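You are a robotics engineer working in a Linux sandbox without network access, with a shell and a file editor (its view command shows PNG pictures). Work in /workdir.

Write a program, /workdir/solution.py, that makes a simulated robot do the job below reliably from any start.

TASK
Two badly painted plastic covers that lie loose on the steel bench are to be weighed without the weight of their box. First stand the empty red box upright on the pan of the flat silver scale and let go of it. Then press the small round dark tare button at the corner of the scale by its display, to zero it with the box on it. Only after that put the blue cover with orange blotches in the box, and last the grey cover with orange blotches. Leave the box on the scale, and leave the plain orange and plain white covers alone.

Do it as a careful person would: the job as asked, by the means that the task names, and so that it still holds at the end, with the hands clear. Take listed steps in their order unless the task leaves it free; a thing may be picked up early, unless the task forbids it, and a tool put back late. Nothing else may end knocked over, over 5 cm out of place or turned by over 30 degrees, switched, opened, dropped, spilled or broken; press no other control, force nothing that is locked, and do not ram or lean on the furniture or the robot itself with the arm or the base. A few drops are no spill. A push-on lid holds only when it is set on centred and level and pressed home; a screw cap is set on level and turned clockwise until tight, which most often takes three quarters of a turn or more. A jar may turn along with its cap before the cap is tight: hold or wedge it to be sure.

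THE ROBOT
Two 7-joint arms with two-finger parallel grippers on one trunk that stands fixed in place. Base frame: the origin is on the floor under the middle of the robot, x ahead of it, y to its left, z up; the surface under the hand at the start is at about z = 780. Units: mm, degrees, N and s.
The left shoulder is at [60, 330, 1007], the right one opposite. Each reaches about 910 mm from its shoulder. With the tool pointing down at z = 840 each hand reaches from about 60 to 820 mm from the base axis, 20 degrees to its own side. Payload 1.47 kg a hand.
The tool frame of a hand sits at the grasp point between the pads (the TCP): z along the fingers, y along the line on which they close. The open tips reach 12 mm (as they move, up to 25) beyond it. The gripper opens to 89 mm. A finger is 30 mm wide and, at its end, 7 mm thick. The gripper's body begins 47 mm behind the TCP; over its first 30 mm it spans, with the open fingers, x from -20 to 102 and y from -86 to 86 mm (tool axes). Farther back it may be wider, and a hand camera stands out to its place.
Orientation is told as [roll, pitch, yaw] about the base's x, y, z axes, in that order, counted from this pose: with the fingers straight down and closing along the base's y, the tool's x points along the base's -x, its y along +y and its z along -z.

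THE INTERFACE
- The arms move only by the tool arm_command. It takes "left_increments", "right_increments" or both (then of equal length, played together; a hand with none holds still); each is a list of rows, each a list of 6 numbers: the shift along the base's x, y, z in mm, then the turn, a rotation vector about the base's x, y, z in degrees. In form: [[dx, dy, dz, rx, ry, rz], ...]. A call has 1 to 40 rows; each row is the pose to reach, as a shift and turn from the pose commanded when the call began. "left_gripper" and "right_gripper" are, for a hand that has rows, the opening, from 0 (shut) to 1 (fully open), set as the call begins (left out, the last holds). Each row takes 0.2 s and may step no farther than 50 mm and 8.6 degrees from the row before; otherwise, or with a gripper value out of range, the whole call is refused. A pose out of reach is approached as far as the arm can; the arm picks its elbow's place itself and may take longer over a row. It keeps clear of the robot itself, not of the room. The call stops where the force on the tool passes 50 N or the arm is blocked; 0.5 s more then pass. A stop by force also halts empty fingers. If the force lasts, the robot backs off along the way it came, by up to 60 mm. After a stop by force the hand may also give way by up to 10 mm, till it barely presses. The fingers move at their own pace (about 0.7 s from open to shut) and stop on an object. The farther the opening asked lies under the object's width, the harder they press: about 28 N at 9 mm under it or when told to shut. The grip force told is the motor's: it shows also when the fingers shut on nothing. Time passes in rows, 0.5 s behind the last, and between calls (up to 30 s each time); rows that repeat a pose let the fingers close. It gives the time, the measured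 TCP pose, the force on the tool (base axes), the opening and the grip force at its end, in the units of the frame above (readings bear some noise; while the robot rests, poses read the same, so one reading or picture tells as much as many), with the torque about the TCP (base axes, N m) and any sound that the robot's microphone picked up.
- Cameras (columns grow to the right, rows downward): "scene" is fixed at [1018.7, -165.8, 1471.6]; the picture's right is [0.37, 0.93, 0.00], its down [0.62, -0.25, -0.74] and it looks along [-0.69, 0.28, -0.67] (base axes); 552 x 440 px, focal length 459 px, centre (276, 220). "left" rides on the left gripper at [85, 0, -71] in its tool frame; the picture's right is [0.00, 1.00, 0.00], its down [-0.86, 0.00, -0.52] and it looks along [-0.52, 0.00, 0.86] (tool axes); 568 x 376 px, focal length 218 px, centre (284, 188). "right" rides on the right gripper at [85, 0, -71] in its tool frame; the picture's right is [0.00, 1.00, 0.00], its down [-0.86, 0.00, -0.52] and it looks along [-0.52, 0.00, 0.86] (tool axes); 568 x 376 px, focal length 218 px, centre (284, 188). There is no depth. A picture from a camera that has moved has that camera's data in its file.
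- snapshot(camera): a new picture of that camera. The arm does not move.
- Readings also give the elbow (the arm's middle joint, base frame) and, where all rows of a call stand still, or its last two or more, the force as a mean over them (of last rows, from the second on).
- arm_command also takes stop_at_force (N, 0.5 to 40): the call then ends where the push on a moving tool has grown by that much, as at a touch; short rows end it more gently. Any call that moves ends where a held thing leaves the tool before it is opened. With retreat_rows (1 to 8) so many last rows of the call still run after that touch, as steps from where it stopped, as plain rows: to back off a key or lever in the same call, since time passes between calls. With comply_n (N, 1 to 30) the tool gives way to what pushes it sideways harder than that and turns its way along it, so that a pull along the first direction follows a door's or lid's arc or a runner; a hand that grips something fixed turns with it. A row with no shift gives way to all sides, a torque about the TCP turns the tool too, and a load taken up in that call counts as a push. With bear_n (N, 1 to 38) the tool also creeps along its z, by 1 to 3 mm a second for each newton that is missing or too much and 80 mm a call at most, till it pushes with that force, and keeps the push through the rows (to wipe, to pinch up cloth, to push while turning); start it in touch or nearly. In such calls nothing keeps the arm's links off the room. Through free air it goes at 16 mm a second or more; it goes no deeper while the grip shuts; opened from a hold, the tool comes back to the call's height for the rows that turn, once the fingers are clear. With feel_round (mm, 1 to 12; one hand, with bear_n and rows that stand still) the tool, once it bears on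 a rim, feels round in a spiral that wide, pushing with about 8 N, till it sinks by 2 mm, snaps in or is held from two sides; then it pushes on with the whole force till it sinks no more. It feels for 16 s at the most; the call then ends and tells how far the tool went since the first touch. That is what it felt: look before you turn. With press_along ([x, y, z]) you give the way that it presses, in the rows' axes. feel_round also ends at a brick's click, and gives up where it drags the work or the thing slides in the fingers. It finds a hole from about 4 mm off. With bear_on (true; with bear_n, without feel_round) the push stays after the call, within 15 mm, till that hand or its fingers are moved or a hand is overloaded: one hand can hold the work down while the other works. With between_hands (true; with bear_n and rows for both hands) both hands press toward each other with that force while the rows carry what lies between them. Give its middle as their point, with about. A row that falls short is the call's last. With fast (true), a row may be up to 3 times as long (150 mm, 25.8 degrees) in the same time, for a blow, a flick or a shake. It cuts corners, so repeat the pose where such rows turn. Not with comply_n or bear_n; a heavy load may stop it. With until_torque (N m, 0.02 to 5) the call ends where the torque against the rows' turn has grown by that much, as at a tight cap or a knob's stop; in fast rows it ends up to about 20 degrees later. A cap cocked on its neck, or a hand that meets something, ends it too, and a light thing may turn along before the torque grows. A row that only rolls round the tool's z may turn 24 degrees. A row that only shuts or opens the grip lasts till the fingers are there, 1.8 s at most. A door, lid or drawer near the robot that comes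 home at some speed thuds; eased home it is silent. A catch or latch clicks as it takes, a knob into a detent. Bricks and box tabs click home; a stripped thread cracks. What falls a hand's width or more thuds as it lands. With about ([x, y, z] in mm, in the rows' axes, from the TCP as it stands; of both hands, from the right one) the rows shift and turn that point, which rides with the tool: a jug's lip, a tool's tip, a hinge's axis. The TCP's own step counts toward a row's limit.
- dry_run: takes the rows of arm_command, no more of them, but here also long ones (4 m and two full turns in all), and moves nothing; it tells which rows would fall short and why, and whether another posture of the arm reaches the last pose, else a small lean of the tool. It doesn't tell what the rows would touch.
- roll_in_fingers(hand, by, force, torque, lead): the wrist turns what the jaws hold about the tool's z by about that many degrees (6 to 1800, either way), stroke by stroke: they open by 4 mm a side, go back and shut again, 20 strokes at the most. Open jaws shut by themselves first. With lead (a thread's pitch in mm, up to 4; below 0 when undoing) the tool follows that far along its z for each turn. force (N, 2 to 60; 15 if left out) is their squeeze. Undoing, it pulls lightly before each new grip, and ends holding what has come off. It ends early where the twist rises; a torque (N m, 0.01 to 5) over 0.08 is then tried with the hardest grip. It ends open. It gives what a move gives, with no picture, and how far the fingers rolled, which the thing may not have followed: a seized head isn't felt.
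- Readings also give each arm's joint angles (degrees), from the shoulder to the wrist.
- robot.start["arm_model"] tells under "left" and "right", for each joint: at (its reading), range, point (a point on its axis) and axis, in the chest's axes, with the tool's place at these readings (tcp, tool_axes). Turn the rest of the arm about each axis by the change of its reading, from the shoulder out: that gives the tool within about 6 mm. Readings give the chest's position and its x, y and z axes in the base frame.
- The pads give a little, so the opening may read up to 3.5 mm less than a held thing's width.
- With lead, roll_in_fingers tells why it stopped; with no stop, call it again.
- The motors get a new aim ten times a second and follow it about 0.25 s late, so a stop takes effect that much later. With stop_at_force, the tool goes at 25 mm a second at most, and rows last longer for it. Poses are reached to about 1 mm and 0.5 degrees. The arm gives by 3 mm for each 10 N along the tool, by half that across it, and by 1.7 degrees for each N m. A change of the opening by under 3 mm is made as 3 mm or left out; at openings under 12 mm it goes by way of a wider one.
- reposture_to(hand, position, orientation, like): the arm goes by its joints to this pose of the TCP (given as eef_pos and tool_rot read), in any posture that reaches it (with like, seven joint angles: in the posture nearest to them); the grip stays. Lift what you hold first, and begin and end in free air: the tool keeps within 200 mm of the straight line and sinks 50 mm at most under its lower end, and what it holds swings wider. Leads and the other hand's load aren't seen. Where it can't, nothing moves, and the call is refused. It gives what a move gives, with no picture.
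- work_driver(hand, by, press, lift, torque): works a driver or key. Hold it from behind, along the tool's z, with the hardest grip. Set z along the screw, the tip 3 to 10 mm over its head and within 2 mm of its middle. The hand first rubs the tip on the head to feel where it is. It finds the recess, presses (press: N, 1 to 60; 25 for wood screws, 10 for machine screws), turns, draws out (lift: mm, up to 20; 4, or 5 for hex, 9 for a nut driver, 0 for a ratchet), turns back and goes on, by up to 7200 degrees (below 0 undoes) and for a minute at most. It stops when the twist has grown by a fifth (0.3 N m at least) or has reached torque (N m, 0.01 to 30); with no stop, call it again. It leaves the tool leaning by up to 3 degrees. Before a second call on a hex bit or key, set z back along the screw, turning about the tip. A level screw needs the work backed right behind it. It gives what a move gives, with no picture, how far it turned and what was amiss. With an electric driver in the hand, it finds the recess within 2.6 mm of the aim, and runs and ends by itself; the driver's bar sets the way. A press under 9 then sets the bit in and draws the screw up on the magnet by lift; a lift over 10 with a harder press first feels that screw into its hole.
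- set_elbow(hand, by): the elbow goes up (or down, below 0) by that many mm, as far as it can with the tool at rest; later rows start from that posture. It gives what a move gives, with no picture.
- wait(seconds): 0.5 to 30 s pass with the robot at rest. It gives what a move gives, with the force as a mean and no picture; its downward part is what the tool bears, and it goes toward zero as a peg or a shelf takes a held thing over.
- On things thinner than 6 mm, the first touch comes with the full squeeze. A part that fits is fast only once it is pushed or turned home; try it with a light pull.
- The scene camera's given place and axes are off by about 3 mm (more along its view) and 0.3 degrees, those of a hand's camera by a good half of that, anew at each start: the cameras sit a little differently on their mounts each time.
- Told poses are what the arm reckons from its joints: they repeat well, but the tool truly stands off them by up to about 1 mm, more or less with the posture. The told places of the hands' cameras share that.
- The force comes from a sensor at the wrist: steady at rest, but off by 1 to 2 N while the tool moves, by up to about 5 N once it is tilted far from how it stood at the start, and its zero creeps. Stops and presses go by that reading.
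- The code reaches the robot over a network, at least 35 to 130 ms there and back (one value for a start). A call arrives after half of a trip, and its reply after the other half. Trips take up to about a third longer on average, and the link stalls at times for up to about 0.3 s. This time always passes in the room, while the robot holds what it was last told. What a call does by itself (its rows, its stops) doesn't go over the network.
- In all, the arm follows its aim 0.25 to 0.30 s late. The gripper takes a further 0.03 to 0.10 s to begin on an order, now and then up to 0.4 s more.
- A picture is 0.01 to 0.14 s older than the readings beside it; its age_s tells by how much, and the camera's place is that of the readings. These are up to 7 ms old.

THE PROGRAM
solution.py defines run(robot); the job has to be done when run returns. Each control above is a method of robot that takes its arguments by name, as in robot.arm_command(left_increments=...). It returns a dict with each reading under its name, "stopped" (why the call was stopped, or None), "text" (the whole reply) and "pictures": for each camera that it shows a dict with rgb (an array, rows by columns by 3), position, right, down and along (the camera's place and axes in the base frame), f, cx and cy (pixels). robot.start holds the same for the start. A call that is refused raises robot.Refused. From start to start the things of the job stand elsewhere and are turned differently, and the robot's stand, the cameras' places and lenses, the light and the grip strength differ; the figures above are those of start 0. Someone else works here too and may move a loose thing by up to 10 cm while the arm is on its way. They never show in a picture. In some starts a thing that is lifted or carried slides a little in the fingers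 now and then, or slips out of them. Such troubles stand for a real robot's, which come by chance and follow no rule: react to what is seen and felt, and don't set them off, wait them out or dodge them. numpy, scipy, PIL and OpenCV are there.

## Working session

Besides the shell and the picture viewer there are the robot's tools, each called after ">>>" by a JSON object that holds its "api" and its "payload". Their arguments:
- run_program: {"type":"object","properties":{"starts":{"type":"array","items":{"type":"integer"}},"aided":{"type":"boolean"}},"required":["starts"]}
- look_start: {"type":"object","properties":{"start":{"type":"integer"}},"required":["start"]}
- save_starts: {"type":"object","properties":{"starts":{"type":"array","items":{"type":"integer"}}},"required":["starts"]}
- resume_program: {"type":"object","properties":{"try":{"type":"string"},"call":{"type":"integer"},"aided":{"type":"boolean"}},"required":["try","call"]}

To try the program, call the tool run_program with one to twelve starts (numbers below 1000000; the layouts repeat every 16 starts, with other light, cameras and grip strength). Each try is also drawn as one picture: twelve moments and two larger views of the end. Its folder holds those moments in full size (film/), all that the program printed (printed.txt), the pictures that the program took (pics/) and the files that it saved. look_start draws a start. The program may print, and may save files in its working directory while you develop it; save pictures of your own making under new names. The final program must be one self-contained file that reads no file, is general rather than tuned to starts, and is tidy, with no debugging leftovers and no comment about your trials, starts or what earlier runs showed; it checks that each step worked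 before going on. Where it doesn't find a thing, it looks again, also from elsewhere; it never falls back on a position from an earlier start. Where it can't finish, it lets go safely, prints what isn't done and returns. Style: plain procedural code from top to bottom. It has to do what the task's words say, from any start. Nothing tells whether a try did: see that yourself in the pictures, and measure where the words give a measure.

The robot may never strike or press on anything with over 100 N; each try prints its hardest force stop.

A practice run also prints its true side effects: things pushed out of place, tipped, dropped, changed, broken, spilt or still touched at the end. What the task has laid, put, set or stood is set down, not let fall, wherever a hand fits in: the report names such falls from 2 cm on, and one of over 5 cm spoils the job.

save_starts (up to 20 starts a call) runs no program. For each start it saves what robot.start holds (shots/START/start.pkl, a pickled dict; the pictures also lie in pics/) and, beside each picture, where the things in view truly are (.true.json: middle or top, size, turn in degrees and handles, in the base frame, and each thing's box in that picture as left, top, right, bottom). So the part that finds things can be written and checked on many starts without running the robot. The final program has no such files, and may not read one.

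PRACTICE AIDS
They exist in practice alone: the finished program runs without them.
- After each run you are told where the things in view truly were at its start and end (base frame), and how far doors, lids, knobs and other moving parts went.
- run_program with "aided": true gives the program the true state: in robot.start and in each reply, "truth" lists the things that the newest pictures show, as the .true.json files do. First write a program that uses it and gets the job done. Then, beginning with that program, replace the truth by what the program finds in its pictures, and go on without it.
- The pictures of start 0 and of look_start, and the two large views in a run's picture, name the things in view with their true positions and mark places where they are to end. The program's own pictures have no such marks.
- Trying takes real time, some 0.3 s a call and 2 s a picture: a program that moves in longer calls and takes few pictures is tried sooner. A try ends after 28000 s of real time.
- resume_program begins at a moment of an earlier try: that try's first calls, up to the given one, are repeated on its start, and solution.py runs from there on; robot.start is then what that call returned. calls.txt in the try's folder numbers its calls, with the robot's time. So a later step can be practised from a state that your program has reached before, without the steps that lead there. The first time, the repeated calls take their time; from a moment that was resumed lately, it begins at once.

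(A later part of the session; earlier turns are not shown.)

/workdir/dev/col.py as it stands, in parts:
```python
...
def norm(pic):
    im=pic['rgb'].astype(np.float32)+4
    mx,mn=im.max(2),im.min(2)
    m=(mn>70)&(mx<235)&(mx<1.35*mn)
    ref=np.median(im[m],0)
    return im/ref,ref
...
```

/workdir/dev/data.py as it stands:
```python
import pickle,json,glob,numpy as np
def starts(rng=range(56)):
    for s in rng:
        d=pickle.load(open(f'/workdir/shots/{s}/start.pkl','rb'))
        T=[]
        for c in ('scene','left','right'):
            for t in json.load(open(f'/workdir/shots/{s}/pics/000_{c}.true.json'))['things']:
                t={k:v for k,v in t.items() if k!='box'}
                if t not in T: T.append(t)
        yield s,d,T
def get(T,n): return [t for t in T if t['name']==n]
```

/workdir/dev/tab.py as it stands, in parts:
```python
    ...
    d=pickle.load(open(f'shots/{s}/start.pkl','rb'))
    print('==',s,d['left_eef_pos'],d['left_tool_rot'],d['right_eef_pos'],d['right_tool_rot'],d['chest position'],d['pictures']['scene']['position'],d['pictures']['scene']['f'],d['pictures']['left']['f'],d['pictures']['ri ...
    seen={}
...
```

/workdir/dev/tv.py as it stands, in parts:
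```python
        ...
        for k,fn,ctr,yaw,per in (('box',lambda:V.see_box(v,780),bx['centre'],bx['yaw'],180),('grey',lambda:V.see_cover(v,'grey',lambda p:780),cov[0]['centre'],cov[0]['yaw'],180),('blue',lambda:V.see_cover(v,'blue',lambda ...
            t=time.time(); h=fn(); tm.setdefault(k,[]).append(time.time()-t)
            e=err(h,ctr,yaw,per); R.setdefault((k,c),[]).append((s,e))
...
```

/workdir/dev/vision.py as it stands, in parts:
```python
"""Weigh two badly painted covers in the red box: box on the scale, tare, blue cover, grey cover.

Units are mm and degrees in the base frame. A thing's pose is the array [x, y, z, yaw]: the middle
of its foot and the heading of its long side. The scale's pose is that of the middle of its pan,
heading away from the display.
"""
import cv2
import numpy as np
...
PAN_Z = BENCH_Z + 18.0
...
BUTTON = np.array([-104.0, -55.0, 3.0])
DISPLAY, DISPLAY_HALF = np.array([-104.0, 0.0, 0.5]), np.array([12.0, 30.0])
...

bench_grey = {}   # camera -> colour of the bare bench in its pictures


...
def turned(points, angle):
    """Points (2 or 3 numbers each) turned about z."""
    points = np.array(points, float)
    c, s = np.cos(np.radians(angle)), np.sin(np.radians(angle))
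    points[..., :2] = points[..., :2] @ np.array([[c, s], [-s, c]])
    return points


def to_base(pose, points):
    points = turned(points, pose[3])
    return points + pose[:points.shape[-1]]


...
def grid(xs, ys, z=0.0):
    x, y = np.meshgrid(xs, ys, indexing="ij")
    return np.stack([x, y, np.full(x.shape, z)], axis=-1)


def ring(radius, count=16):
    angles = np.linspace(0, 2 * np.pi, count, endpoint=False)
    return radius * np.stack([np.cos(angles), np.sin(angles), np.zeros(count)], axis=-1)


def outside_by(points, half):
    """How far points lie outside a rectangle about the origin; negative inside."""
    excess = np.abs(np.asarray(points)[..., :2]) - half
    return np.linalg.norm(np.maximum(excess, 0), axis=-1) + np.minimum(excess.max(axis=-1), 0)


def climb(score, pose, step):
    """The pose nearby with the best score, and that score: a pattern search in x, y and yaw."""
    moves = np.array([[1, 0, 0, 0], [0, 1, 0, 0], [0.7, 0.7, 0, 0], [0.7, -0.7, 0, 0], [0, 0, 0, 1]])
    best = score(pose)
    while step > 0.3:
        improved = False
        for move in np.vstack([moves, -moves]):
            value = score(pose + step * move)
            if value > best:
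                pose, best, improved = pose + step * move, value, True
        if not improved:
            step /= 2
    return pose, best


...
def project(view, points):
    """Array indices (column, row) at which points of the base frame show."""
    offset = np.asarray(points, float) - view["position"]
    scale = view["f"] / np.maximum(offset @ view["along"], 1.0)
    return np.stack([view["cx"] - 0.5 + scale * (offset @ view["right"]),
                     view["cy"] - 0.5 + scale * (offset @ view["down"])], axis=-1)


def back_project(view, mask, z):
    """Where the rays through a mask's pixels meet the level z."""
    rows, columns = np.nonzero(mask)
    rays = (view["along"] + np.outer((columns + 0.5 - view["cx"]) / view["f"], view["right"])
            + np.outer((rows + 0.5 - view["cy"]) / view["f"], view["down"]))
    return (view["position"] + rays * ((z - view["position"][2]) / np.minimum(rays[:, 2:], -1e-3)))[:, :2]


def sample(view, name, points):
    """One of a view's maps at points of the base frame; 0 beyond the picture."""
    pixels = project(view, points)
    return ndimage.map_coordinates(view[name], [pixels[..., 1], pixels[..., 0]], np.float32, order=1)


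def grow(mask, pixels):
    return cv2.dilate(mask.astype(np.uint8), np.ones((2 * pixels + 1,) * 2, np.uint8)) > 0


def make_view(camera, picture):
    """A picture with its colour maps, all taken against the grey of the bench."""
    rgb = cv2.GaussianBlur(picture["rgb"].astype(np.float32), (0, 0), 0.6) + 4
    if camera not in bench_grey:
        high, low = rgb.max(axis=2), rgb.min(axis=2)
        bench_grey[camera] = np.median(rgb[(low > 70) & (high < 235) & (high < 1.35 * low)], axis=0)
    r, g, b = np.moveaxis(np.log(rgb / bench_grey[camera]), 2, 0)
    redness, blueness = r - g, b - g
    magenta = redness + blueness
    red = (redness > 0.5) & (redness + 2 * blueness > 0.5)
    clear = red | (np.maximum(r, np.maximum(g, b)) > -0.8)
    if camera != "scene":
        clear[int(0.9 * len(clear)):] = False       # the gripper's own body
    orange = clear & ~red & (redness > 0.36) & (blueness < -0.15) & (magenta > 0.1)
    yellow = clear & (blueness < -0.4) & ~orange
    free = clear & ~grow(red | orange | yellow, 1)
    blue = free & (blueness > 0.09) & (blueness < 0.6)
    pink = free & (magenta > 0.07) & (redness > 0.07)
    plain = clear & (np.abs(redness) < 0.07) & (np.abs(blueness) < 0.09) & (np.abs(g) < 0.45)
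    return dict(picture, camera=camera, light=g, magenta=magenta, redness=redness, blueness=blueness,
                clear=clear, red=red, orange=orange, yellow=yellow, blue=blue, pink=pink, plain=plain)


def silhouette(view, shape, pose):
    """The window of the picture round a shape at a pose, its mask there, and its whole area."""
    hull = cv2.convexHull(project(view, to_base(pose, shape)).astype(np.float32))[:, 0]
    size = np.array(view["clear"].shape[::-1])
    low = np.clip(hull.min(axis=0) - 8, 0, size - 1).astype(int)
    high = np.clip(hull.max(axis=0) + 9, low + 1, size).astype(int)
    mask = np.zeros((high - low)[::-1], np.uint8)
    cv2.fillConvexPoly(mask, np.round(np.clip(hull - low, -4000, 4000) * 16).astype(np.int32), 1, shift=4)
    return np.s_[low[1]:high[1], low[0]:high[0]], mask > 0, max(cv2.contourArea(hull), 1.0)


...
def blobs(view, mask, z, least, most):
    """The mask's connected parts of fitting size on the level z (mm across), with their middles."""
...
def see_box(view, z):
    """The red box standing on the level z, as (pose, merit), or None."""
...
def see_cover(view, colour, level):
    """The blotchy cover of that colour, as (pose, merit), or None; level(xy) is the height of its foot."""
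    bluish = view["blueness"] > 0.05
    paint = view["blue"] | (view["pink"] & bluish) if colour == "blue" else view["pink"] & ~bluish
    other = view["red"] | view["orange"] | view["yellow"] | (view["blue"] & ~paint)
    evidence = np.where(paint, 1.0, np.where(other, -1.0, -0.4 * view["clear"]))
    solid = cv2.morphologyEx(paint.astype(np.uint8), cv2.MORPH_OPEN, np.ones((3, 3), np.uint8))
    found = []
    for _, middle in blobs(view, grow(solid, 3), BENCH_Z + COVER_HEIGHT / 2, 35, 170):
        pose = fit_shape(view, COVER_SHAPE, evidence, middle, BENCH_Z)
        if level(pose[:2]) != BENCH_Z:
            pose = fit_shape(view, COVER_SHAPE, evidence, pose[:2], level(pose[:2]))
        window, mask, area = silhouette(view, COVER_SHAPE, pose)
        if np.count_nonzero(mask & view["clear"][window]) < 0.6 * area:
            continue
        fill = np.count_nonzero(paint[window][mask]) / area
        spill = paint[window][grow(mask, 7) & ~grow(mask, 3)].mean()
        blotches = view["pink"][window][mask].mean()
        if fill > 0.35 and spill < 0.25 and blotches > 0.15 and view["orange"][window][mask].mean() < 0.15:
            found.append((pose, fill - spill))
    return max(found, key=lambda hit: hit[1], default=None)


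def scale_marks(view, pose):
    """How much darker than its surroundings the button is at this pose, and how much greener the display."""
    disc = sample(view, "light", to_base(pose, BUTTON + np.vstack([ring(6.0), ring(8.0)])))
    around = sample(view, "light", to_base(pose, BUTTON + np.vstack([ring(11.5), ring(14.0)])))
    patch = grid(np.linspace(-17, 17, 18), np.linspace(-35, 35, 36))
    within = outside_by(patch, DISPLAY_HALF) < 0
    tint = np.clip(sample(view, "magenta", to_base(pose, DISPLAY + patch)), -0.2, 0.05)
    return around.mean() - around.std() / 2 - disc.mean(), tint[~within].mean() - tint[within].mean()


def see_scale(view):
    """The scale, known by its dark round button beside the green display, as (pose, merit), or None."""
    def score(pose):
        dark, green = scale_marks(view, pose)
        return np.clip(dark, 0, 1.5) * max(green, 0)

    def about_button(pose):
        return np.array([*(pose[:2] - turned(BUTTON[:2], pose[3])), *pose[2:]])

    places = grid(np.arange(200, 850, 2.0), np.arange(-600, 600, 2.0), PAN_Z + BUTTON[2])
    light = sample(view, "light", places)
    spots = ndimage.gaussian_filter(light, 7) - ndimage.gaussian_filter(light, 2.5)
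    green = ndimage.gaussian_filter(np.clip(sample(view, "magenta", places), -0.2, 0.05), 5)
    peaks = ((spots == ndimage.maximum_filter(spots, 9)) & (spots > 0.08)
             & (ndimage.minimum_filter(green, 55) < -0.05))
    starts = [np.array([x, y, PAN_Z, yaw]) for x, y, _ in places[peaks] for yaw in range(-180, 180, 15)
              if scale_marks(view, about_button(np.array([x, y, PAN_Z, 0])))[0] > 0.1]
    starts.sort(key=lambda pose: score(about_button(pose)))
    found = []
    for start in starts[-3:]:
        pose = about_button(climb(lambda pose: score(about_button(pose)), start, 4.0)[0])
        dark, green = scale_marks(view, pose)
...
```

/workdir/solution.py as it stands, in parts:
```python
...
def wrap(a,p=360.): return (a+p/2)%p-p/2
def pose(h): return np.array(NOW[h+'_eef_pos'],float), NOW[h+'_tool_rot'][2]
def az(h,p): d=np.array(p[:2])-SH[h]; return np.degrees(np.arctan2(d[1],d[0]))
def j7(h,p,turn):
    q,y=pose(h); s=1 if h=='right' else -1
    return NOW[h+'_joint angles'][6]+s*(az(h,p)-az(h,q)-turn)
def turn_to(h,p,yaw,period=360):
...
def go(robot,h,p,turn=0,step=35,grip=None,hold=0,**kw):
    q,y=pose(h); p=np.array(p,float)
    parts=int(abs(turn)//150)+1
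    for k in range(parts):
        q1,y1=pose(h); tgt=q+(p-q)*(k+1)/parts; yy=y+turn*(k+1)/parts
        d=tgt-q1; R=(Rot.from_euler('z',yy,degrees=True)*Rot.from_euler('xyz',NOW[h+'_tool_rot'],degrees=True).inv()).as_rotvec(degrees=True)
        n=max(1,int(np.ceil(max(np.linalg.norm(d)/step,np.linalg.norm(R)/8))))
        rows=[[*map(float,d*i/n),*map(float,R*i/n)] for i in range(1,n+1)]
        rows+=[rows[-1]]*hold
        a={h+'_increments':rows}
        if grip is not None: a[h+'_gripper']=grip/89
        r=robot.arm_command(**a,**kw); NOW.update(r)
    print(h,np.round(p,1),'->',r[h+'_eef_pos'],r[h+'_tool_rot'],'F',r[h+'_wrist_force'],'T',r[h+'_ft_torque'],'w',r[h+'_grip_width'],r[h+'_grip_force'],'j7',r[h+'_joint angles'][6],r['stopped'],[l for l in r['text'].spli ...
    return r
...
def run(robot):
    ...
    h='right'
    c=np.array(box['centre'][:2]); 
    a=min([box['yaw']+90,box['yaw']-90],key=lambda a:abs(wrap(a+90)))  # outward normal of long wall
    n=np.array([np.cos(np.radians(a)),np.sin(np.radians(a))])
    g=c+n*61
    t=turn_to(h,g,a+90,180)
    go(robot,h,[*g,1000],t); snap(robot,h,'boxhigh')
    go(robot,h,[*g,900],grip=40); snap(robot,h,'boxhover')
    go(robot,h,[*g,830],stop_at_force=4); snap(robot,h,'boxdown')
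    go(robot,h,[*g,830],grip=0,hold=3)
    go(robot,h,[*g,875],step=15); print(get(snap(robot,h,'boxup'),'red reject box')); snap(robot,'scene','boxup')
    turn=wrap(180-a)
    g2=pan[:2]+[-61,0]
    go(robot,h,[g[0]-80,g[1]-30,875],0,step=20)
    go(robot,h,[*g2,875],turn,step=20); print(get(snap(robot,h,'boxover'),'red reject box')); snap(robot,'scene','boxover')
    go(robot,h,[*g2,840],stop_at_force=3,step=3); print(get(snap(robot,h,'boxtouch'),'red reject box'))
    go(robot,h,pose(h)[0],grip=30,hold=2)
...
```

View /workdir/view/a.png

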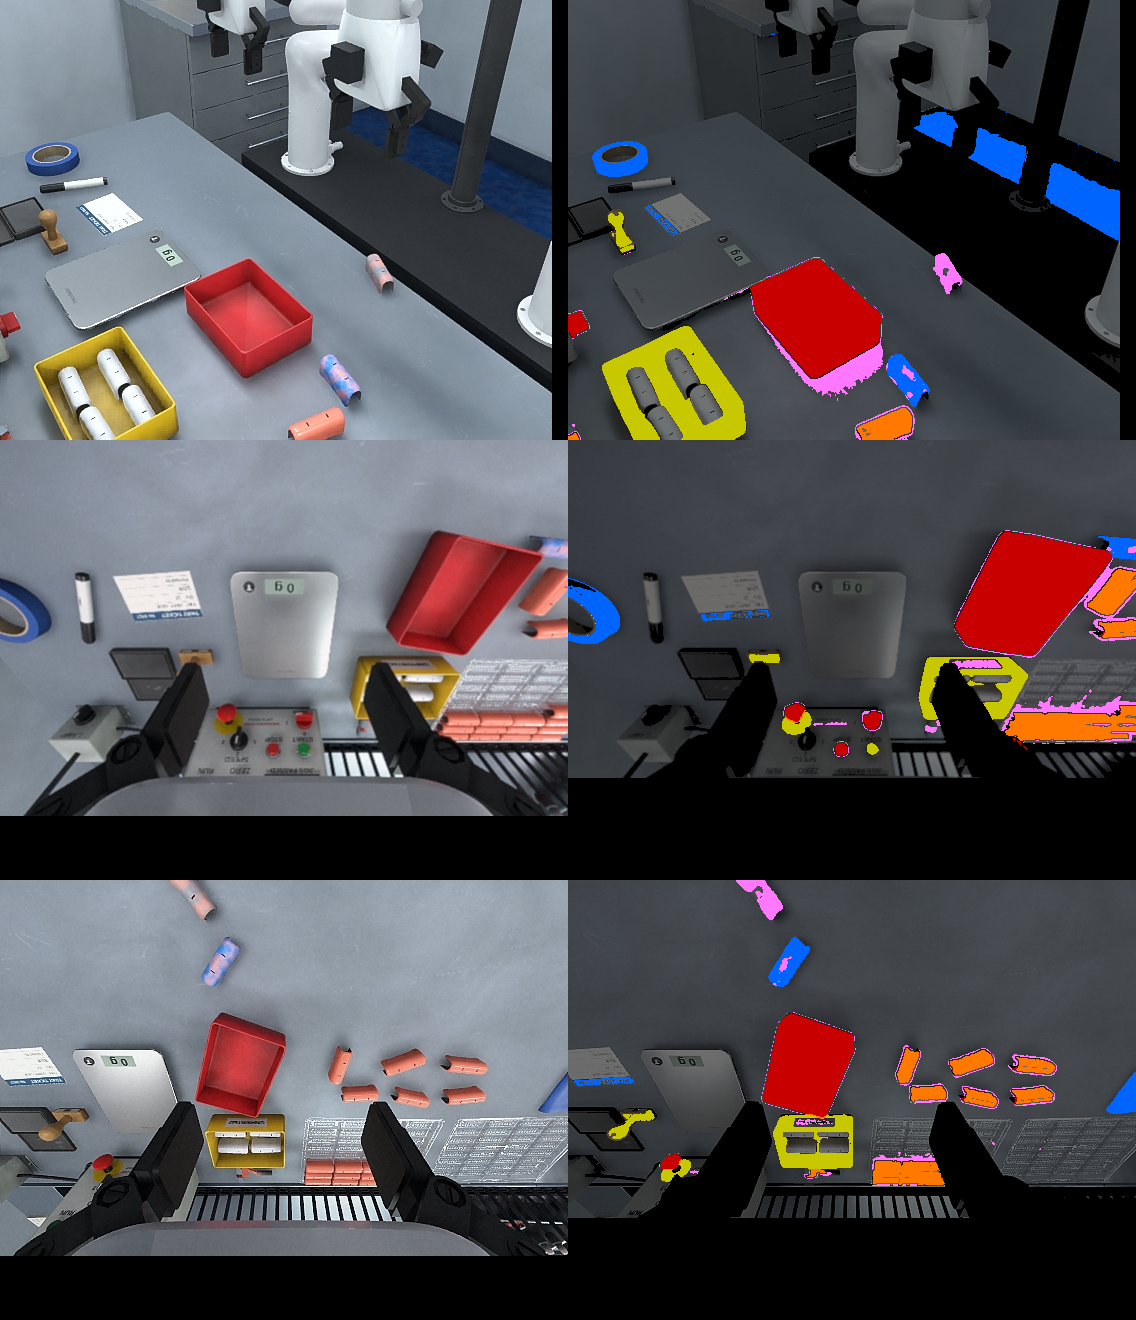

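```bash
cd /workdir; python3 - <<'E'
import re
s=open('dev/vision.py').read()
s=s.replace('''    plain = clear &''','''    blotch = pink & (redness - blueness > 0.2) & (blueness < -0.035) & (g > -0.7)
    green = (magenta < -0.07) & (redness < 0.04) & (blueness < -0.03) & (blueness > -0.3) & (g > -0.5)
    plain = clear &''')
s=s.replace('''    return dict(picture, camera=camera, light=g, magenta=magenta, redness=redness, blueness=blueness,
                clear=clear, red=red, orange=orange, yellow=yellow, blue=blue, pink=pink, plain=plain)''',
'''    return dict(picture, camera=camera, light=g, magenta=magenta, redness=redness, blueness=blueness,
                clear=clear, red=red, orange=orange, yellow=yellow, blue=blue, pink=pink, blotch=blotch,
                green=green, plain=plain)''')
s=s.replace('''    bluish = view["blueness"] > 0.05
    paint = view["blue"] | (view["pink"] & bluish) if colour == "blue" else view["pink"] & ~bluish
    other = view["red"] | view["orange"] | view["yellow"] | (view["blue"] & ~paint)
    evidence = np.where(paint, 1.0, np.where(other, -1.0, -0.4 * view["clear"]))
''','''    paint = view["blue"] if colour == "blue" else view["blotch"]
    other = (view["red"] | view["orange"] | view["yellow"] | view["blue"] | view["blotch"]) & ~paint
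    evidence = np.select([paint, other, view["pink"], view["clear"]], [1.0, -1.0, 0.3, -0.4])
''')
s=s.replace('''        if fill > 0.35 and''','''        LOG.append((colour, pose, fill, spill, blotches, view["orange"][window][mask].mean(), view["orange"][window][grow(mask, 4) & ~mask].mean(), np.percentile(view["light"][window][mask],75), np.percentile(view["redness"][window][mask],90), np.percentile(view["redness"][window][mask],10)))
        if fill > 0.3 and''')
s=s.replace("bench_grey = {}","LOG=[]\nbench_grey = {}")
i=s.index('def scale_marks')
s=s[:i]+'''def scale_marks(view, pose):
    """How much darker than its surroundings the button is at this pose, and how much greener the display."""
    disc = sample(view, "light", to_base(pose, BUTTON + np.vstack([ring(6.0), ring(8.0)])))
    around = sample(view, "light", to_base(pose, BUTTON + np.vstack([ring(11.5), ring(14.0)])))
    patch = grid(np.linspace(-17, 17, 18), np.linspace(-35, 35, 36))
    within = outside_by(patch, DISPLAY_HALF) < 0
    green = sample(view, "green", to_base(pose, DISPLAY + patch))
    return around.mean() - around.std() / 2 - disc.mean(), green[within].mean() - green[~within].mean()


def see_scale(view):
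    """The scale, known by its dark round button beside the green display, as (pose, merit), or None."""
    def scale_at(display):
        return np.array([*(display[:2] - turned(DISPLAY[:2], display[3])), *display[2:]])

    def score(display):
        dark, green = scale_marks(view, scale_at(display))
        return min(dark, 1.2) + 2 * green

    found = []
    for blob, middle in blobs(view, grow(view["green"], 1), PAN_Z, 40, 90):
        if np.count_nonzero(blob & view["green"]) < 0.3 * np.count_nonzero(blob):
            continue
        start = max((np.array([*middle, PAN_Z, yaw]) for yaw in range(-180, 180, 6)), key=score)
        pose = scale_at(climb(score, start, 4.0)[0])
        dark, green = scale_marks(view, pose)
        LOG.append(('scale', pose, dark, green))
        if dark > 0.15 and green > 0.35:
            found.append((pose, min(dark, 1.0) * green))
    return max(found, key=lambda hit: hit[1], default=None)
'''
open('dev/vision.py','w').write(s)
t=open('dev/tv.py').read()
t=t.replace("t=time.time(); h=fn();","V.LOG.clear(); t=time.time(); h=fn(); [F.setdefault((k,bool(np.hypot(*(l[1][:2]-ctr[:2]))<30)),[]).append(l[2:]) for l in V.LOG];").replace("R={};","R={}; F={};").replace("e[0]>18","e[0]>26")
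t+='''
np.set_printoptions(precision=2)
for k,L in sorted(F.items()):
    print(k,len(L)); print(np.percentile(L,[0,3,50,97,100],axis=0).T)
'''
open('dev/tv.py','w').write(t)
E
python3 dev/tv.py 0 56
cat > dev/boxfit.py <<'E'
import sys; sys.path.insert(0,'dev')
from data import *
import vision as V, cv2
V.make_view('right',pickle.load(open('shots/13/start.pkl','rb'))['pictures']['right'])
for f in sorted(glob.glob('runs/004_start13/snap*right.pkl')):
    d=pickle.load(open(f,'rb')); b=get(d['truth'],'red reject box')
    if not b or not any(k in f for k in ('boxh','boxleft','scale','covleft')): continue
    v=V.make_view('right',d['pic']); b=b[0]; out=[]
    for tap in (0,2,4,6,8):
        V.BOX_SHAPE=np.array([[sx*(85-a-t),sy*(62.5-c-t),z] for sx in(-1,1) for sy in(-1,1) for a,c in((0,5),(5,0)) for z,t in((0,tap),(55,0))])
        h=V.see_box(v,b['foot_top_z'][0]); out.append(None if h is None else (np.round(h[0][:2]-b['centre'][:2],1).tolist(),round(float(h[1]),3)))
    print(f[-24:],out)
E
python3 dev/boxfit.py
```

```text
BAD 2 left blue [680.3 147.9 780.  118. ] 0.543 [666.0, 147.0, 795.0] 90.0
BAD 4 scene grey [294.9  59.3 780.   31.5] 0.477 [305.0, 50.0, 795.0] -133.0
BAD 18 left blue [673.9 147.1 780.  121. ] 0.607 [666.0, 147.0, 795.0] 90.0
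BAD 23 right grey [674.1 393.5 780.   53. ] 0.29 [322.0, 164.0, 795.0] 132.0
BAD 34 left blue [681.8 149.9 780.  117. ] 0.6 [666.0, 147.0, 795.0] 90.0
BAD 43 right grey [624.3  94.7 780.   90. ] 0.358 [248.0, 151.0, 795.0] 135.0
BAD 50 left blue [681.4 151.2 780.  118.5] 0.603 [666.0, 147.0, 795.0] 90.0
BAD 52 scene blue [536.2 153.8 780.  159.5] 0.634 [547.0, 135.0, 795.0] 145.0
blue left miss [] pos [ 2.9  6.2 16. ] yaw [ 0.5  2.  31. ] merit [0.543, 0.759, 0.908]
blue right miss [2, 5, 26, 34, 37, 43, 50, 53] pos [ 4.4  9.5 17. ] yaw [1.  2.7 7.5] merit [0.422, 0.746, 0.811]
blue scene miss [43] pos [ 5.8 15.  21.7] yaw [ 1.   2.  14.5] merit [0.634, 0.747, 0.877]
box left miss [] pos [4.2 6.2 9.4] yaw [0.5 1.  2. ] merit [0.884, 0.908, 0.959]
box right miss [] pos [ 5.1  8.8 11.7] yaw [0.5 1.  5.5] merit [0.867, 0.908, 0.942]
box scene miss [] pos [ 5.4  9.7 17.5] yaw [0.8 2.  4. ] merit [0.863, 0.918, 0.959]
grey left miss [0, 8, 12, 16, 17, 24, 27, 29, 36, 48] pos [2.2 4.1 5.3] yaw [0.5 1.  2. ] merit [0.324, 0.465, 0.534]
grey right miss [3, 5, 8, 10, 11, 16, 26, 29, 31, 32, 37, 53] pos [  4.9   9.2 420.3] yaw [ 1.   4.4 79. ] merit [0.29, 0.319, 0.443]
grey scene miss [17, 34, 49, 50] pos [ 7.9 16.3 25.9] yaw [ 3.   8.4 15.5] merit [0.313, 0.346, 0.404]
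scale left miss [0] pos [3.2 6.5 8.8] yaw [0.5 1.5 2. ] merit [0.204, 0.267, 0.386]
scale right miss [] pos [2.9 5.1 8.5] yaw [0.5 2.  3. ] merit [0.157, 0.219, 0.321]
scale scene miss [50] pos [ 6.4 10.9 14. ] yaw [1.  1.5 3. ] merit [0.148, 0.306, 0.579]
{'box': (np.float64(0.03), np.float64(0.08)), 'grey': (np.float64(0.05), np.float64(0.17)), 'blue': (np.float64(0.05), np.float64(0.13)), 'scale': (np.float64(0.06), np.float64(0.21))}
('blue', False) 180
[[ 0.05  0.08  0.31  0.9   1.06]
 [ 0.    0.    0.02  0.17  0.77]
 [ 0.    0.    0.    0.01  0.13]
 [ 0.    0.    0.    0.    0.  ]
 [ 0.    0.    0.    0.    0.  ]
 [-1.31 -1.22 -0.06  0.42  0.44]
 [-0.6  -0.43  0.03  0.1   0.19]
 [-1.16 -0.99 -0.29 -0.12 -0.03]]
('blue', True) 159
[[ 0.42  0.6   0.88  0.97  0.99]
 [ 0.    0.    0.    0.    0.  ]
 [ 0.22  0.26  0.36  0.45  0.52]
 [ 0.    0.    0.    0.    0.  ]
 [ 0.    0.    0.    0.04  0.09]
 [-0.08 -0.06  0.06  0.19  0.21]
 [ 0.14  0.15  0.2   0.23  0.44]
 [-0.46 -0.39 -0.22 -0.1  -0.01]]
('grey', False) 196
[[ 0.01  0.06  0.15  0.31  0.43]
 [ 0.    0.    0.02  0.07  0.1 ]
 [ 0.06  0.11  0.24  0.55  0.76]
 [ 0.    0.    0.01  0.17  0.25]
 [ 0.    0.    0.18  0.38  0.43]
 [-0.44 -0.3   0.04  0.21  0.3 ]
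 [ 0.1   0.17  0.34  0.69  1.03]
 [-0.19 -0.15  0.02  0.07  0.16]]
('grey', True) 184
[[ 0.23  0.28  0.45  0.56  0.58]
 [ 0.    0.    0.    0.    0.  ]
 [ 0.63  0.69  0.81  0.88  0.89]
 [ 0.    0.    0.    0.    0.  ]
 [ 0.    0.    0.    0.    0.  ]
 [-0.02  0.01  0.1   0.22  0.24]
 [ 0.23  0.25  0.3   0.33  0.34]
 [-0.01  0.01  0.05  0.07  0.08]]
('scale', False) 48
[[-0.05 -0.04  0.09  0.44  0.62]
 [ 0.02  0.06  0.17  0.48  0.58]]
('scale', True) 166
[[0.22 0.24 0.49 0.88 0.97]
 [0.59 0.67 0.82 0.92 0.97]]
nap_01_boxhigh_right.pkl [([-0.7, 0.0], 0.989), ([-1.1, 0.1], 0.987), ([-1.1, 0.1], 0.987), ([-1.1, 0.1], 0.987), ([-1.1, 0.1], 0.987)]
ap_02_boxhover_right.pkl [([-0.8, 0.5], 0.972), ([-0.9, 0.4], 0.971), ([-1.1, -0.0], 0.971), ([-1.1, -0.0], 0.971), ([-1.1, -0.0], 0.971)]
nap_09_boxleft_right.pkl [([0.5, -0.7], 0.981), ([-0.2, -0.4], 0.978), ([-0.2, -0.4], 0.978), ([-0.2, -0.5], 0.977), ([-0.9, -0.3], 0.978)]
/snap_10_scale_right.pkl [([3.9, -2.6], 0.833), ([1.7, -3.6], 0.833), ([-0.3, -2.1], 0.823), ([-1.5, -3.4], 0.817), ([-3.9, -3.5], 0.814)]
snap_16_scale2_right.pkl [([4.4, -2.8], 0.832), ([2.0, -3.2], 0.828), ([0.5, -3.7], 0.824), ([-1.8, -2.1], 0.815), ([-3.8, -3.4], 0.81)]
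nap_23_covleft_right.pkl [([1.0, -1.5], 0.976), ([-0.5, 0.0], 0.979), ([-2.5, -1.0], 0.972), ([-4.5, -0.2], 0.963), ([-4.8, -1.5], 0.955)]
nap_30_covleft_right.pkl [([0.5, -2.3], 0.973), ([-0.3, -2.6], 0.979), ([-2.7, -1.8], 0.976), ([-4.1, -2.0], 0.966), ([-5.3, -1.7], 0.961)]
```

```bash
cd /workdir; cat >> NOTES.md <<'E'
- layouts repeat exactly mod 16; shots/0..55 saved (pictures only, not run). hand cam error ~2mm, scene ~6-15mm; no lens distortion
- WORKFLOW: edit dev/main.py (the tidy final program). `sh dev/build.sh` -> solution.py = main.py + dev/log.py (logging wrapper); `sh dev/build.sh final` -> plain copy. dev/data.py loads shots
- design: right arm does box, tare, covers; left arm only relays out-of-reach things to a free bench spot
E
cat > dev/main.py <<'E'
"""Weigh two badly painted covers in the red box: box on the scale, tare, blue cover, grey cover.

Units are mm and degrees. A pose is the array [x, y, z, yaw]. That of the box or a cover is the
middle of its foot and the heading of its long side; that of the scale is the middle of its pan,
heading away from the display; that of a tool is its TCP, with the fingers straight down.
The right hand does the job. The left one only brings it what lies beyond its reach.
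"""
import cv2
import numpy as np
from scipy import ndimage
from scipy.spatial.transform import Rotation

BENCH_Z = 780.0
PAN_Z = BENCH_Z + 18.0
BOX_HALF, BOX_HEIGHT, BOX_WALL, BOX_FLOOR = np.array([85.0, 62.5]), 55.0, 3.5, 4.0
COVER_HALF, COVER_HEIGHT = np.array([36.0, 12.5]), 31.0

# Places on the scale, from the middle of its pan.
SCALE_MIDDLE, SCALE_HALF = np.array([-18.0, 0.0]), np.array([110.0, 85.0])
BUTTON = np.array([-104.0, -55.0, 3.0])
DISPLAY, DISPLAY_HALF = np.array([-104.0, 0.0, 0.5]), np.array([12.0, 30.0])

# Corner points whose hull is a thing's outline.
BOX_SHAPE = np.array([[sx * (BOX_HALF[0] - a - inset), sy * (BOX_HALF[1] - b - inset), z]
                      for sx in (-1, 1) for sy in (-1, 1) for a, b in ((0, 5), (5, 0))
                      for z, inset in ((0, 2), (BOX_HEIGHT, 0))])
COVER_SHAPE = np.array([[sx * COVER_HALF[0], sy * y, z] for sx in (-1, 1) for sy in (-1, 1)
                        for y, z in ((12.5, 0), (12.5, 19), (9, 27), (3, COVER_HEIGHT))])

FULL_OPENING = 89.0
TIP = 25.0              # how far the nearly shut fingertips reach beyond the TCP
REACH = 697.0           # from the shoulder's axis, with the tool straight down
WRIST_RANGE = 155.0     # usable turn of the last joint, to either side
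HOVER = 115.0           # the TCP's height over a thing's foot, to look at it
CARRY = 45.0            # a carried thing's foot over the bench
SAFE_Z = BENCH_Z + HOVER
TRIES = 8
PARK = {"left": (260.0, 520.0, 1100.0), "right": (320.0, -400.0, 1060.0)}
LOOKOUTS = [("right", (400, -20, 1060, -15)), ("right", (520, 20, 1000, -70)), ("left", (370, 230, 1060, 20)),
            ("left", (540, 250, 1010, 60)), ("right", (290, -60, 1040, -60)), ("right", (480, -280, 1040, -30))]
NAMES = {"scale": "scale", "box": "red box", "blue": "blue cover", "grey": "grey cover"}

now = {}          # the newest readings
known = {}        # "scale", "box", "blue", "grey" -> the pose at which it was last seen
bench_grey = {}   # camera -> the colour of the bare bench in its pictures


# ---------------------------------------------------------------- geometry

def wrap(angle, period=360.0):
    return (angle + period / 2) % period - period / 2


def apart(a, b):
    return np.linalg.norm(np.subtract(a[:2], b[:2]))


def at_height(pose, z):
    return np.array([pose[0], pose[1], z, pose[3]])


def turned(points, angle):
    """Points turned about z."""
    points = np.array(points, float)
    c, s = np.cos(np.radians(angle)), np.sin(np.radians(angle))
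    points[..., :2] = points[..., :2] @ np.array([[c, s], [-s, c]])
    return points


def to_base(frame, local):
    """Points (2 or 3 numbers each) or a pose, given in the frame of a pose, in the base frame."""
    local = turned(local, frame[3])
    return local + frame[:local.shape[-1]]


def to_local(frame, points):
    points = np.asarray(points, float)
    return turned(points - frame[:points.shape[-1]], -frame[3])


def grid(xs, ys, z=0.0):
    x, y = np.meshgrid(xs, ys, indexing="ij")
    return np.stack([x, y, np.full(x.shape, z)], axis=-1)


def ring(radius):
    angles = np.linspace(0, 2 * np.pi, 16, endpoint=False)
    return radius * np.stack([np.cos(angles), np.sin(angles), 0 * angles], axis=-1)


def border(half):
    """Points along the sides of a rectangle about the origin."""
    square = grid(np.linspace(-1, 1, 25), np.linspace(-1, 1, 25))[..., :2]
    return square[np.abs(square).max(axis=-1) == 1] * half


def outside_by(points, half):
    """How far points lie outside a rectangle about the origin; negative inside."""
    excess = np.abs(np.asarray(points)[..., :2]) - half
    return np.linalg.norm(np.maximum(excess, 0), axis=-1) + np.minimum(excess.max(axis=-1), 0)


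def climb(score, pose, step):
    """The pose nearby with the best score, and that score: a pattern search in x, y and yaw."""
    moves = np.array([[1, 0, 0, 0], [0, 1, 0, 0], [0.7, 0.7, 0, 0], [0.7, -0.7, 0, 0], [0, 0, 0, 1]])
    best = score(pose)
    while step > 0.3:
        improved = False
        for shift in step * np.vstack([moves, -moves]):
            value = score(pose + shift)
            if value > best:
                pose, best, improved = pose + shift, value, True
        if not improved:
            step /= 2
    return pose, best


def in_box(place):
    return "box" in known and outside_by(to_local(known["box"], place[:2]), BOX_HALF) < -6


def level_under(kind, place):
    """The height of what a thing rests on at that place."""
    if kind != "box" and in_box(place):
        return known["box"][2] + BOX_FLOOR
    if "scale" in known and outside_by(to_local(known["scale"], place[:2]) - SCALE_MIDDLE, SCALE_HALF) < 0:
        return PAN_Z
    return BENCH_Z


# ---------------------------------------------------------------- seeing

def project(view, points):
    """The array indices (column, row) at which points of the base frame show."""
    offset = np.asarray(points, float) - view["position"]
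    zoom = view["f"] / np.maximum(offset @ view["along"], 1.0)
    return np.stack([view["cx"] - 0.5 + zoom * (offset @ view["right"]),
                     view["cy"] - 0.5 + zoom * (offset @ view["down"])], axis=-1)


def back_project(view, mask, z):
    """Where the rays through a mask's pixels meet the level z."""
    rows, columns = np.nonzero(mask)
    rays = (view["along"] + np.outer((columns + 0.5 - view["cx"]) / view["f"], view["right"])
            + np.outer((rows + 0.5 - view["cy"]) / view["f"], view["down"]))
    return (view["position"] + rays * ((z - view["position"][2]) / np.minimum(rays[:, 2:], -1e-3)))[:, :2]


def sample(view, name, points):
    """One of a view's maps at points of the base frame; 0 beyond the picture."""
    pixels = project(view, points)
    return ndimage.map_coordinates(view[name], [pixels[..., 1], pixels[..., 0]], np.float32, order=1)


def grow(mask, pixels):
    return cv2.dilate(mask.astype(np.uint8), np.ones((2 * pixels + 1,) * 2, np.uint8)) > 0


def without_specks(mask):
    return cv2.morphologyEx(mask.astype(np.uint8), cv2.MORPH_OPEN, np.ones((3, 3), np.uint8)) > 0


def make_view(camera, picture):
    """A picture with its colour maps, all taken against the grey of the bench."""
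    rgb = cv2.GaussianBlur(picture["rgb"].astype(np.float32), (0, 0), 0.6) + 4
    if camera not in bench_grey:
        high, low = rgb.max(axis=2), rgb.min(axis=2)
        bench_grey[camera] = np.median(rgb[(low > 70) & (high < 235) & (high < 1.35 * low)], axis=0)
    r, light, b = np.moveaxis(np.log(rgb / bench_grey[camera]), 2, 0)
    redness, blueness = r - light, b - light
    magenta = redness + blueness
    red = (redness > 0.5) & (redness + 2 * blueness > 0.5) & (r > -1.3)
    clear = red | (np.maximum(r, np.maximum(light, b)) > -0.8)      # not hidden by the black fingers
    if camera != "scene":
        clear[int(0.9 * len(clear)):] = False                       # nor by the gripper's body
    orange = clear & ~red & (redness > 0.36) & (blueness < -0.15) & (magenta > 0.1)
    yellow = clear & ~red & ~orange & (blueness < -0.4)
    pale = clear & ~grow(red | orange | yellow, 1)
    pink = pale & (magenta > 0.07) & (redness > 0.07)
    return dict(
        picture, light=light, clear=clear, red=red & clear, orange=orange, yellow=yellow, pink=pink,
        blue=pale & (blueness > 0.09) & (blueness < 0.6),
        blotch=pink & (redness - blueness > 0.2) & (blueness < -0.035) & (light > -0.7),
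        green=(magenta < -0.07) & (redness < 0.04) & (blueness < -0.03) & (blueness > -0.3) & (light > -0.5),
        bare=clear & (np.abs(redness) < 0.12) & (np.abs(blueness) < 0.09) & (np.abs(light) < 0.45))


def look(robot, camera):
    return make_view(camera, robot.snapshot(camera=camera)["pictures"][camera])


def silhouette(view, shape, pose):
    """The window of the picture round a shape at a pose, its mask there, and its whole area."""
    hull = cv2.convexHull(project(view, to_base(pose, shape)).astype(np.float32))[:, 0]
    size = np.array(view["clear"].shape[::-1])
    low = np.clip(hull.min(axis=0) - 8, 0, size - 1).astype(int)
    high = np.clip(hull.max(axis=0) + 9, low + 1, size).astype(int)
    mask = np.zeros((high - low)[::-1], np.uint8)
    cv2.fillConvexPoly(mask, np.round(np.clip(hull - low, -4000, 4000) * 16).astype(np.int32), 1, shift=4)
    return np.s_[low[1]:high[1], low[0]:high[0]], mask > 0, max(cv2.contourArea(hull), 1.0)


def fit_shape(view, kind, evidence, middle, z):
    """The pose near a place at which a thing's outline holds the most evidence.

    Its foot is at z, or with z None on whatever lies under it."""
    def score(pose):
        window, mask, _ = silhouette(view, BOX_SHAPE if kind == "box" else COVER_SHAPE, pose)
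        return evidence[window][mask].sum()

    foot = level_under(kind, middle) if z is None else z
    starts = sorted((np.array([*middle, foot, yaw]) for yaw in range(0, 180, 15)), key=score)
    pose = max((climb(score, start, 8.0) for start in starts[-3:]), key=lambda fit: fit[1])[0]
    if z is None and level_under(kind, pose) != foot:
        pose = climb(score, at_height(pose, level_under(kind, pose)), 4.0)[0]
    return pose


def blobs(view, mask, z, least, most):
    """The mask's connected parts over the bench that are of a fitting size on the level z, with their middles."""
    count, labels, stats, _ = cv2.connectedComponentsWithStats(mask.astype(np.uint8))
    for label in range(1, count):
        if stats[label, cv2.CC_STAT_AREA] >= 25:
            middle, size, _ = cv2.minAreaRect(back_project(view, labels == label, z).astype(np.float32))
            if least < max(size) < most and 100 < middle[0] < 900 and abs(middle[1]) < 750:
                yield labels == label, np.array(middle)


def spot_box(view, z):
    """Yield (pose, merit) for what looks like the red box."""
    for blob, middle in blobs(view, grow(view["red"], 2), (z or BENCH_Z) + BOX_HEIGHT / 2, 90, 420):
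        filled = np.zeros(blob.shape, np.uint8)
        cv2.fillConvexPoly(filled, cv2.convexHull(cv2.findNonZero((blob & view["red"]).astype(np.uint8))), 1)
        evidence = np.where(filled, 1.0, -1.0 * view["clear"])
        pose = fit_shape(view, "box", evidence, middle, z)
        window, mask, area = silhouette(view, BOX_SHAPE, pose)
        inside = np.count_nonzero(filled[window][mask])
        overlap = inside / (np.count_nonzero(filled) + np.count_nonzero(evidence[window][mask] < 0))
        if overlap > 0.75 and inside > 0.3 * area:
            yield pose, overlap * min(1.0, inside / area)


def spot_cover(view, colour, z):
    """Yield (pose, merit) for what looks like the blue or the grey cover with orange blotches."""
    paint = view["blue"] if colour == "blue" else view["blotch"]
    other = (view["red"] | view["orange"] | view["yellow"] | view["blue"] | view["blotch"]) & ~paint
    evidence = np.select([paint, other, view["pink"], view["clear"]], [1.0, -1.0, 0.3, -0.4])
    for _, middle in blobs(view, grow(without_specks(paint), 3), (z or BENCH_Z) + COVER_HEIGHT / 2, 20, 170):
        pose = fit_shape(view, colour, evidence, middle, z)
        window, mask, area = silhouette(view, COVER_SHAPE, pose)
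        if np.count_nonzero(mask & view["clear"][window]) < 0.55 * area:
            continue
        inner, around = mask & view["clear"][window], grow(mask, 6) & ~grow(mask, 2)
        fill = (evidence[window][inner] > 0).mean()
        spill = (paint | view["orange"] | view["yellow"])[window][around].mean()
        if (fill - spill > 0.45 and paint[window][inner].mean() > 0.15 and view["pink"][window][inner].mean() > 0.15
                and view["orange"][window][inner].mean() < 0.12):
            yield pose, (fill - spill) * min(1.0, np.count_nonzero(inner) / area)


def scale_marks(view, pose):
    """How much darker than their surroundings the button is at this pose, and how much greener the display."""
    disc = sample(view, "light", to_base(pose, BUTTON + np.vstack([ring(6.0), ring(8.0)])))
    around = sample(view, "light", to_base(pose, BUTTON + np.vstack([ring(11.5), ring(14.0)])))
    patch = grid(np.linspace(-17, 17, 18), np.linspace(-35, 35, 36))
    within = outside_by(patch, DISPLAY_HALF) < 0
    green = sample(view, "green", to_base(pose, DISPLAY + patch))
    return around.mean() - around.std() / 2 - disc.mean(), green[within].mean() - green[~within].mean()


def spot_scale(view):
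    """Yield (pose, merit) for what looks like the scale: a dark round button beside a green display."""
    def scale_at(display):
        return to_base(display, [-DISPLAY[0], -DISPLAY[1], 0, 0])

    def score(display):
        dark, green = scale_marks(view, scale_at(display))
        return min(dark, 1.2) + 2 * green

    for _, middle in blobs(view, grow(view["green"], 1), PAN_Z, 40, 90):
        start = max((np.array([*middle, PAN_Z, yaw]) for yaw in range(-180, 180, 6)), key=score)
        pose = scale_at(climb(score, start, 4.0)[0])
        dark, green = scale_marks(view, pose)
        if dark > 0.18 and green > 0.45:
            yield pose, green


def spot(view, kind, z=None):
    if kind == "scale":
        return list(spot_scale(view))
    return list(spot_box(view, z) if kind == "box" else spot_cover(view, kind, z))


def see(views, kind):
    """Note where the views show a thing at rest, trusting a good and near sighting most. False if they don't."""
    hits = [(merit - np.linalg.norm(view["position"] - pose[:3]) / 4000, pose)
            for view in views for pose, merit in spot(view, kind)]
    if hits:
        known[kind] = max(hits, key=lambda hit: hit[0])[1]
    return bool(hits)


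def reads_zero(view):
    """Whether the display shows "0 g": a single digit, hollow in its middle, and the unit."""
    across, along = np.arange(-9, 9.1, 0.5), np.arange(-26, 26.1, 0.5)
    light = sample(view, "light", to_base(known["scale"], DISPLAY + grid(across, along)))
    ink = ndimage.grey_closing(light, size=(1, 21)) - light
    darkest = np.percentile(ink, 97)
    inked = np.flatnonzero((ink > 0.5 * darkest).sum(axis=0) >= 3)
    if darkest < 0.12 or len(inked) == 0:
        return False
    return 20 < along[inked[-1]] - along[inked[0]] < 29


def clutter(view, kind):
    """Bench places taken by other things than this one: the low ones and the tall ones."""
    others = np.ones(view["clear"].shape, bool)
    window, mask, _ = silhouette(view, BOX_SHAPE if kind == "box" else COVER_SHAPE, known[kind])
    others[window] = ~grow(mask, 5)
    covers = without_specks(view["orange"] | view["blue"] | view["blotch"])
    low = [back_project(view, covers & others, BENCH_Z + 20)[::5]]
    tall = [back_project(view, without_specks(view["yellow"]) & others, BENCH_Z + 40)[::5]]
    if kind != "box":
        tall.append(to_base(known["box"], border(BOX_HALF - BOX_WALL * in_box(known[kind]))))
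        if known[kind][2] < PAN_Z:
            low.append(to_base(known["scale"], SCALE_MIDDLE + border(SCALE_HALF)))
    return np.vstack(low), np.vstack(tall)


# ---------------------------------------------------------------- moving

def tool_pose(hand):
    return np.array([*now[hand + "_eef_pos"], now[hand + "_tool_rot"][2]])


def shoulder(hand):
    return np.add(now["arm_model"][hand]["point"][0], now["chest position"])[:2]


def bearing(hand, place):
    """The direction from a hand's shoulder to a place."""
    x, y = place[:2] - shoulder(hand)
    return np.degrees(np.arctan2(y, x))


def wrist(hand, pose):
    """About how far the last joint stands from the middle of its range at a tool pose."""
    return wrap(pose[3] - bearing(hand, pose) - 180)


def wrist_now(hand):
    joint = now[hand + "_joint angles"][6] * (1 if hand == "left" else -1)
    return joint + wrap(wrist(hand, tool_pose(hand)) - joint)


def turn_to(hand, goal):
    """The turn that leads to a tool pose without passing the last joint's stop."""
    return bearing(hand, goal) - bearing(hand, tool_pose(hand)) + wrist(hand, goal) - wrist_now(hand)


def in_reach(hand, pose, margin=0.0):
    return apart(pose, shoulder(hand)) < REACH - margin and abs(wrist(hand, pose)) < WRIST_RANGE


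def command(robot, hand, rows, opening=None, **options):
    """Send rows to one hand. Returns why the call was stopped, or None."""
    if opening is not None:
        options[hand + "_gripper"] = opening / FULL_OPENING
    now.update(robot.arm_command(**{hand + "_increments": np.asarray(rows, float).tolist()}, **options))
    return now["stopped"]


def set_fingers(robot, hand, opening):
    command(robot, hand, np.zeros((4, 6)), opening)


def move(robot, hand, goal, step=30.0, opening=None, force=None):
    """Move in a straight line, step mm a row on average; with force, only until a touch. True if it got there."""
    options = {} if force is None else {"stop_at_force": force}
    while True:
        start = tool_pose(hand)
        change = np.array([*(goal[:3] - start[:3]), turn_to(hand, goal)])
        count = int(max(np.linalg.norm(change[:3]) / step, abs(change[3]) / 5.5)) + 1
        shares = np.linspace(0, 1, min(count, 30) + 1)[1:]
        if force is None:
            shares = shares ** 2 * (3 - 2 * shares)
        poses = start + np.outer(shares * len(shares) / count, change)
        attitude = Rotation.from_euler("xyz", now[hand + "_tool_rot"], degrees=True)
        turns = Rotation.from_euler("z", poses[:, 3:], degrees=True) * attitude.inv()
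        stopped = command(robot, hand, np.hstack([poses[:, :3] - start[:3], turns.as_rotvec(degrees=True)]),
                          opening, **options)
        error = tool_pose(hand) - poses[-1]
        if stopped or np.linalg.norm(error[:3]) > 6 or abs(wrap(error[3])) > 4:
            return False
        if count <= 30:
            return True


def rise(robot, hand, z=SAFE_Z):
    if tool_pose(hand)[2] < z - 3:
        move(robot, hand, at_height(tool_pose(hand), z), step=20)


def park(robot, hand):
    place = np.array(PARK[hand])
    if apart(tool_pose(hand), place) > 20:
        rise(robot, hand)
        move(robot, hand, np.array([*place, bearing(hand, place) + 180 + np.clip(wrist_now(hand), -140, 140)]))


def travel(robot, hand, goal, opening=None):
    """Take an empty hand to a pose, above all that is on the bench and with the other hand out of the way."""
    park(robot, "left" if hand == "right" else "right")
    rise(robot, hand)
    if move(robot, hand, goal, opening=opening) or move(robot, hand, goal):
        return True
    rise(robot, hand, SAFE_Z + 100)
    try:
        now.update(robot.reposture_to(hand=hand, position=[*goal[:2].tolist(), max(goal[2], SAFE_Z + 70)],
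                                      orientation=[0.0, 0.0, float(wrap(goal[3]))]))
    except robot.Refused:
        return False
    return move(robot, hand, goal)


def find(robot, kind, hand="right"):
    """Note where a thing is: look from here, then from above its last place, then from all over the bench."""
    if see([look(robot, hand), look(robot, "scene")], kind):
        return
    lookouts = list(LOOKOUTS)
    if kind in known:
        place = known[kind][:2]
        side = "right" if apart(place, shoulder("right")) < REACH - 50 else "left"
        lookouts = [(side, (*place, SAFE_Z + 80, bearing(side, place) + turn)) for turn in (-45, -150)] + lookouts
    for side, pose in lookouts:
        travel(robot, side, np.array(pose, float), FULL_OPENING)
        if see([look(robot, side), look(robot, "scene")], kind):
            return
    raise RuntimeError(f"the {NAMES[kind]} is nowhere to be seen")


# ---------------------------------------------------------------- picking up and setting down

def finger_room(tool, opening, low, tall):
    """The gap between the fingers at a tool pose and low and tall things; the fingers thicken upward."""
    gaps = [outside_by(to_local(tool, points), np.array([15.0, opening / 2 + thickness]))
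            for points, thickness in ((low, 11.0), (tall, 24.0))]
    return np.concatenate(gaps).min(initial=99.0)


def grips(kind):
    """The ways to hold a thing: the tool's pose in its frame, the opening to come with, and a penalty."""
    if kind == "box":
        x, y = BOX_HALF - BOX_WALL / 2
        walls = [(0, y, 0, 0), (0, -y, 0, 0), (x, 0, 90, 6), (-x, 0, 90, 6)]
        return [(np.array([a, b, BOX_HEIGHT - 7, yaw + flip]), opening, penalty + (40 - opening) / 6)
                for a, b, yaw, penalty in walls for flip in (0, 180) for opening in (40, 26)]
    return [(np.array([along, 0, TIP + 5, flip]), opening, abs(along) / 6 + (54 - opening) / 6)
            for along in (0, 8, -8, 16, -16) for flip in (0, 180) for opening in (54, 46, 38)]


def box_on_pan(grip):
    """The box's pose on the pan, lying across the scale and turned so that this grip is best placed."""
    poses = [to_base(known["scale"], [0, 0, 0, yaw]) for yaw in (90, -90)]
    return min(poses, key=lambda pose: to_local(known["scale"], to_base(pose, grip))[0]
               + 200 * (not in_reach("right", to_base(pose, grip))))


def choose_grip(hand, kind, low, tall, failed):
    """The best grip in reach as (grip, opening), or None. failed lists tool poses that did not work."""
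    choices = []
    for grip, opening, penalty in grips(kind):
        tool = to_base(known[kind], grip)
        if not in_reach(hand, tool):
            continue
        penalty += abs(turn_to(hand, tool)) / 120 + max(0.0, abs(wrist(hand, tool)) - 125) / 5
        penalty += 4 * sum(apart(tool, bad) < 6 and abs(wrap(tool[3] - bad[3])) < 20 for bad in failed)
        if kind == "box" and hand == "right":
            end = to_base(box_on_pan(grip), grip)
            penalty += abs(turn_to(hand, end) - turn_to(hand, tool)) / 40 + 20 * (not in_reach(hand, end))
            penalty += abs(wrist(hand, end) - 70) / 100
        choices.append((min(finger_room(tool, opening, low, tall), 8.0) - penalty, grip, opening))
    return max(choices, key=lambda choice: choice[0])[1:] if choices else None


def hand_for(kind):
    """The right hand if it reaches the thing, else the left."""
    for hand in ("right", "left"):
        if any(in_reach(hand, to_base(known[kind], grip), 4) for grip, _, penalty in grips(kind)
               if kind == "box" or penalty == 0):
            return hand
    raise RuntimeError(f"the {NAMES[kind]} is out of reach")


def holds(hand, kind):
    return (1.0 < now[hand + "_grip_width"] < 12) if kind == "box" else (20 < now[hand + "_grip_width"] < 37)


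def pick_up(robot, hand, kind, failed):
    """Close the fingers on a thing, following it if it has moved. Returns the grip and the tall things near, or None."""
    low = tall = np.zeros((0, 2))
    for visit in range(5):
        choice = choose_grip(hand, kind, low, tall, failed)
        if choice is None:
            return None
        grip, opening = choice
        tool = to_base(known[kind], grip)
        hover = at_height(tool, known[kind][2] + HOVER)
        if visit and apart(tool, tool_pose(hand)) < 20 and abs(turn_to(hand, tool)) < 15:
            break
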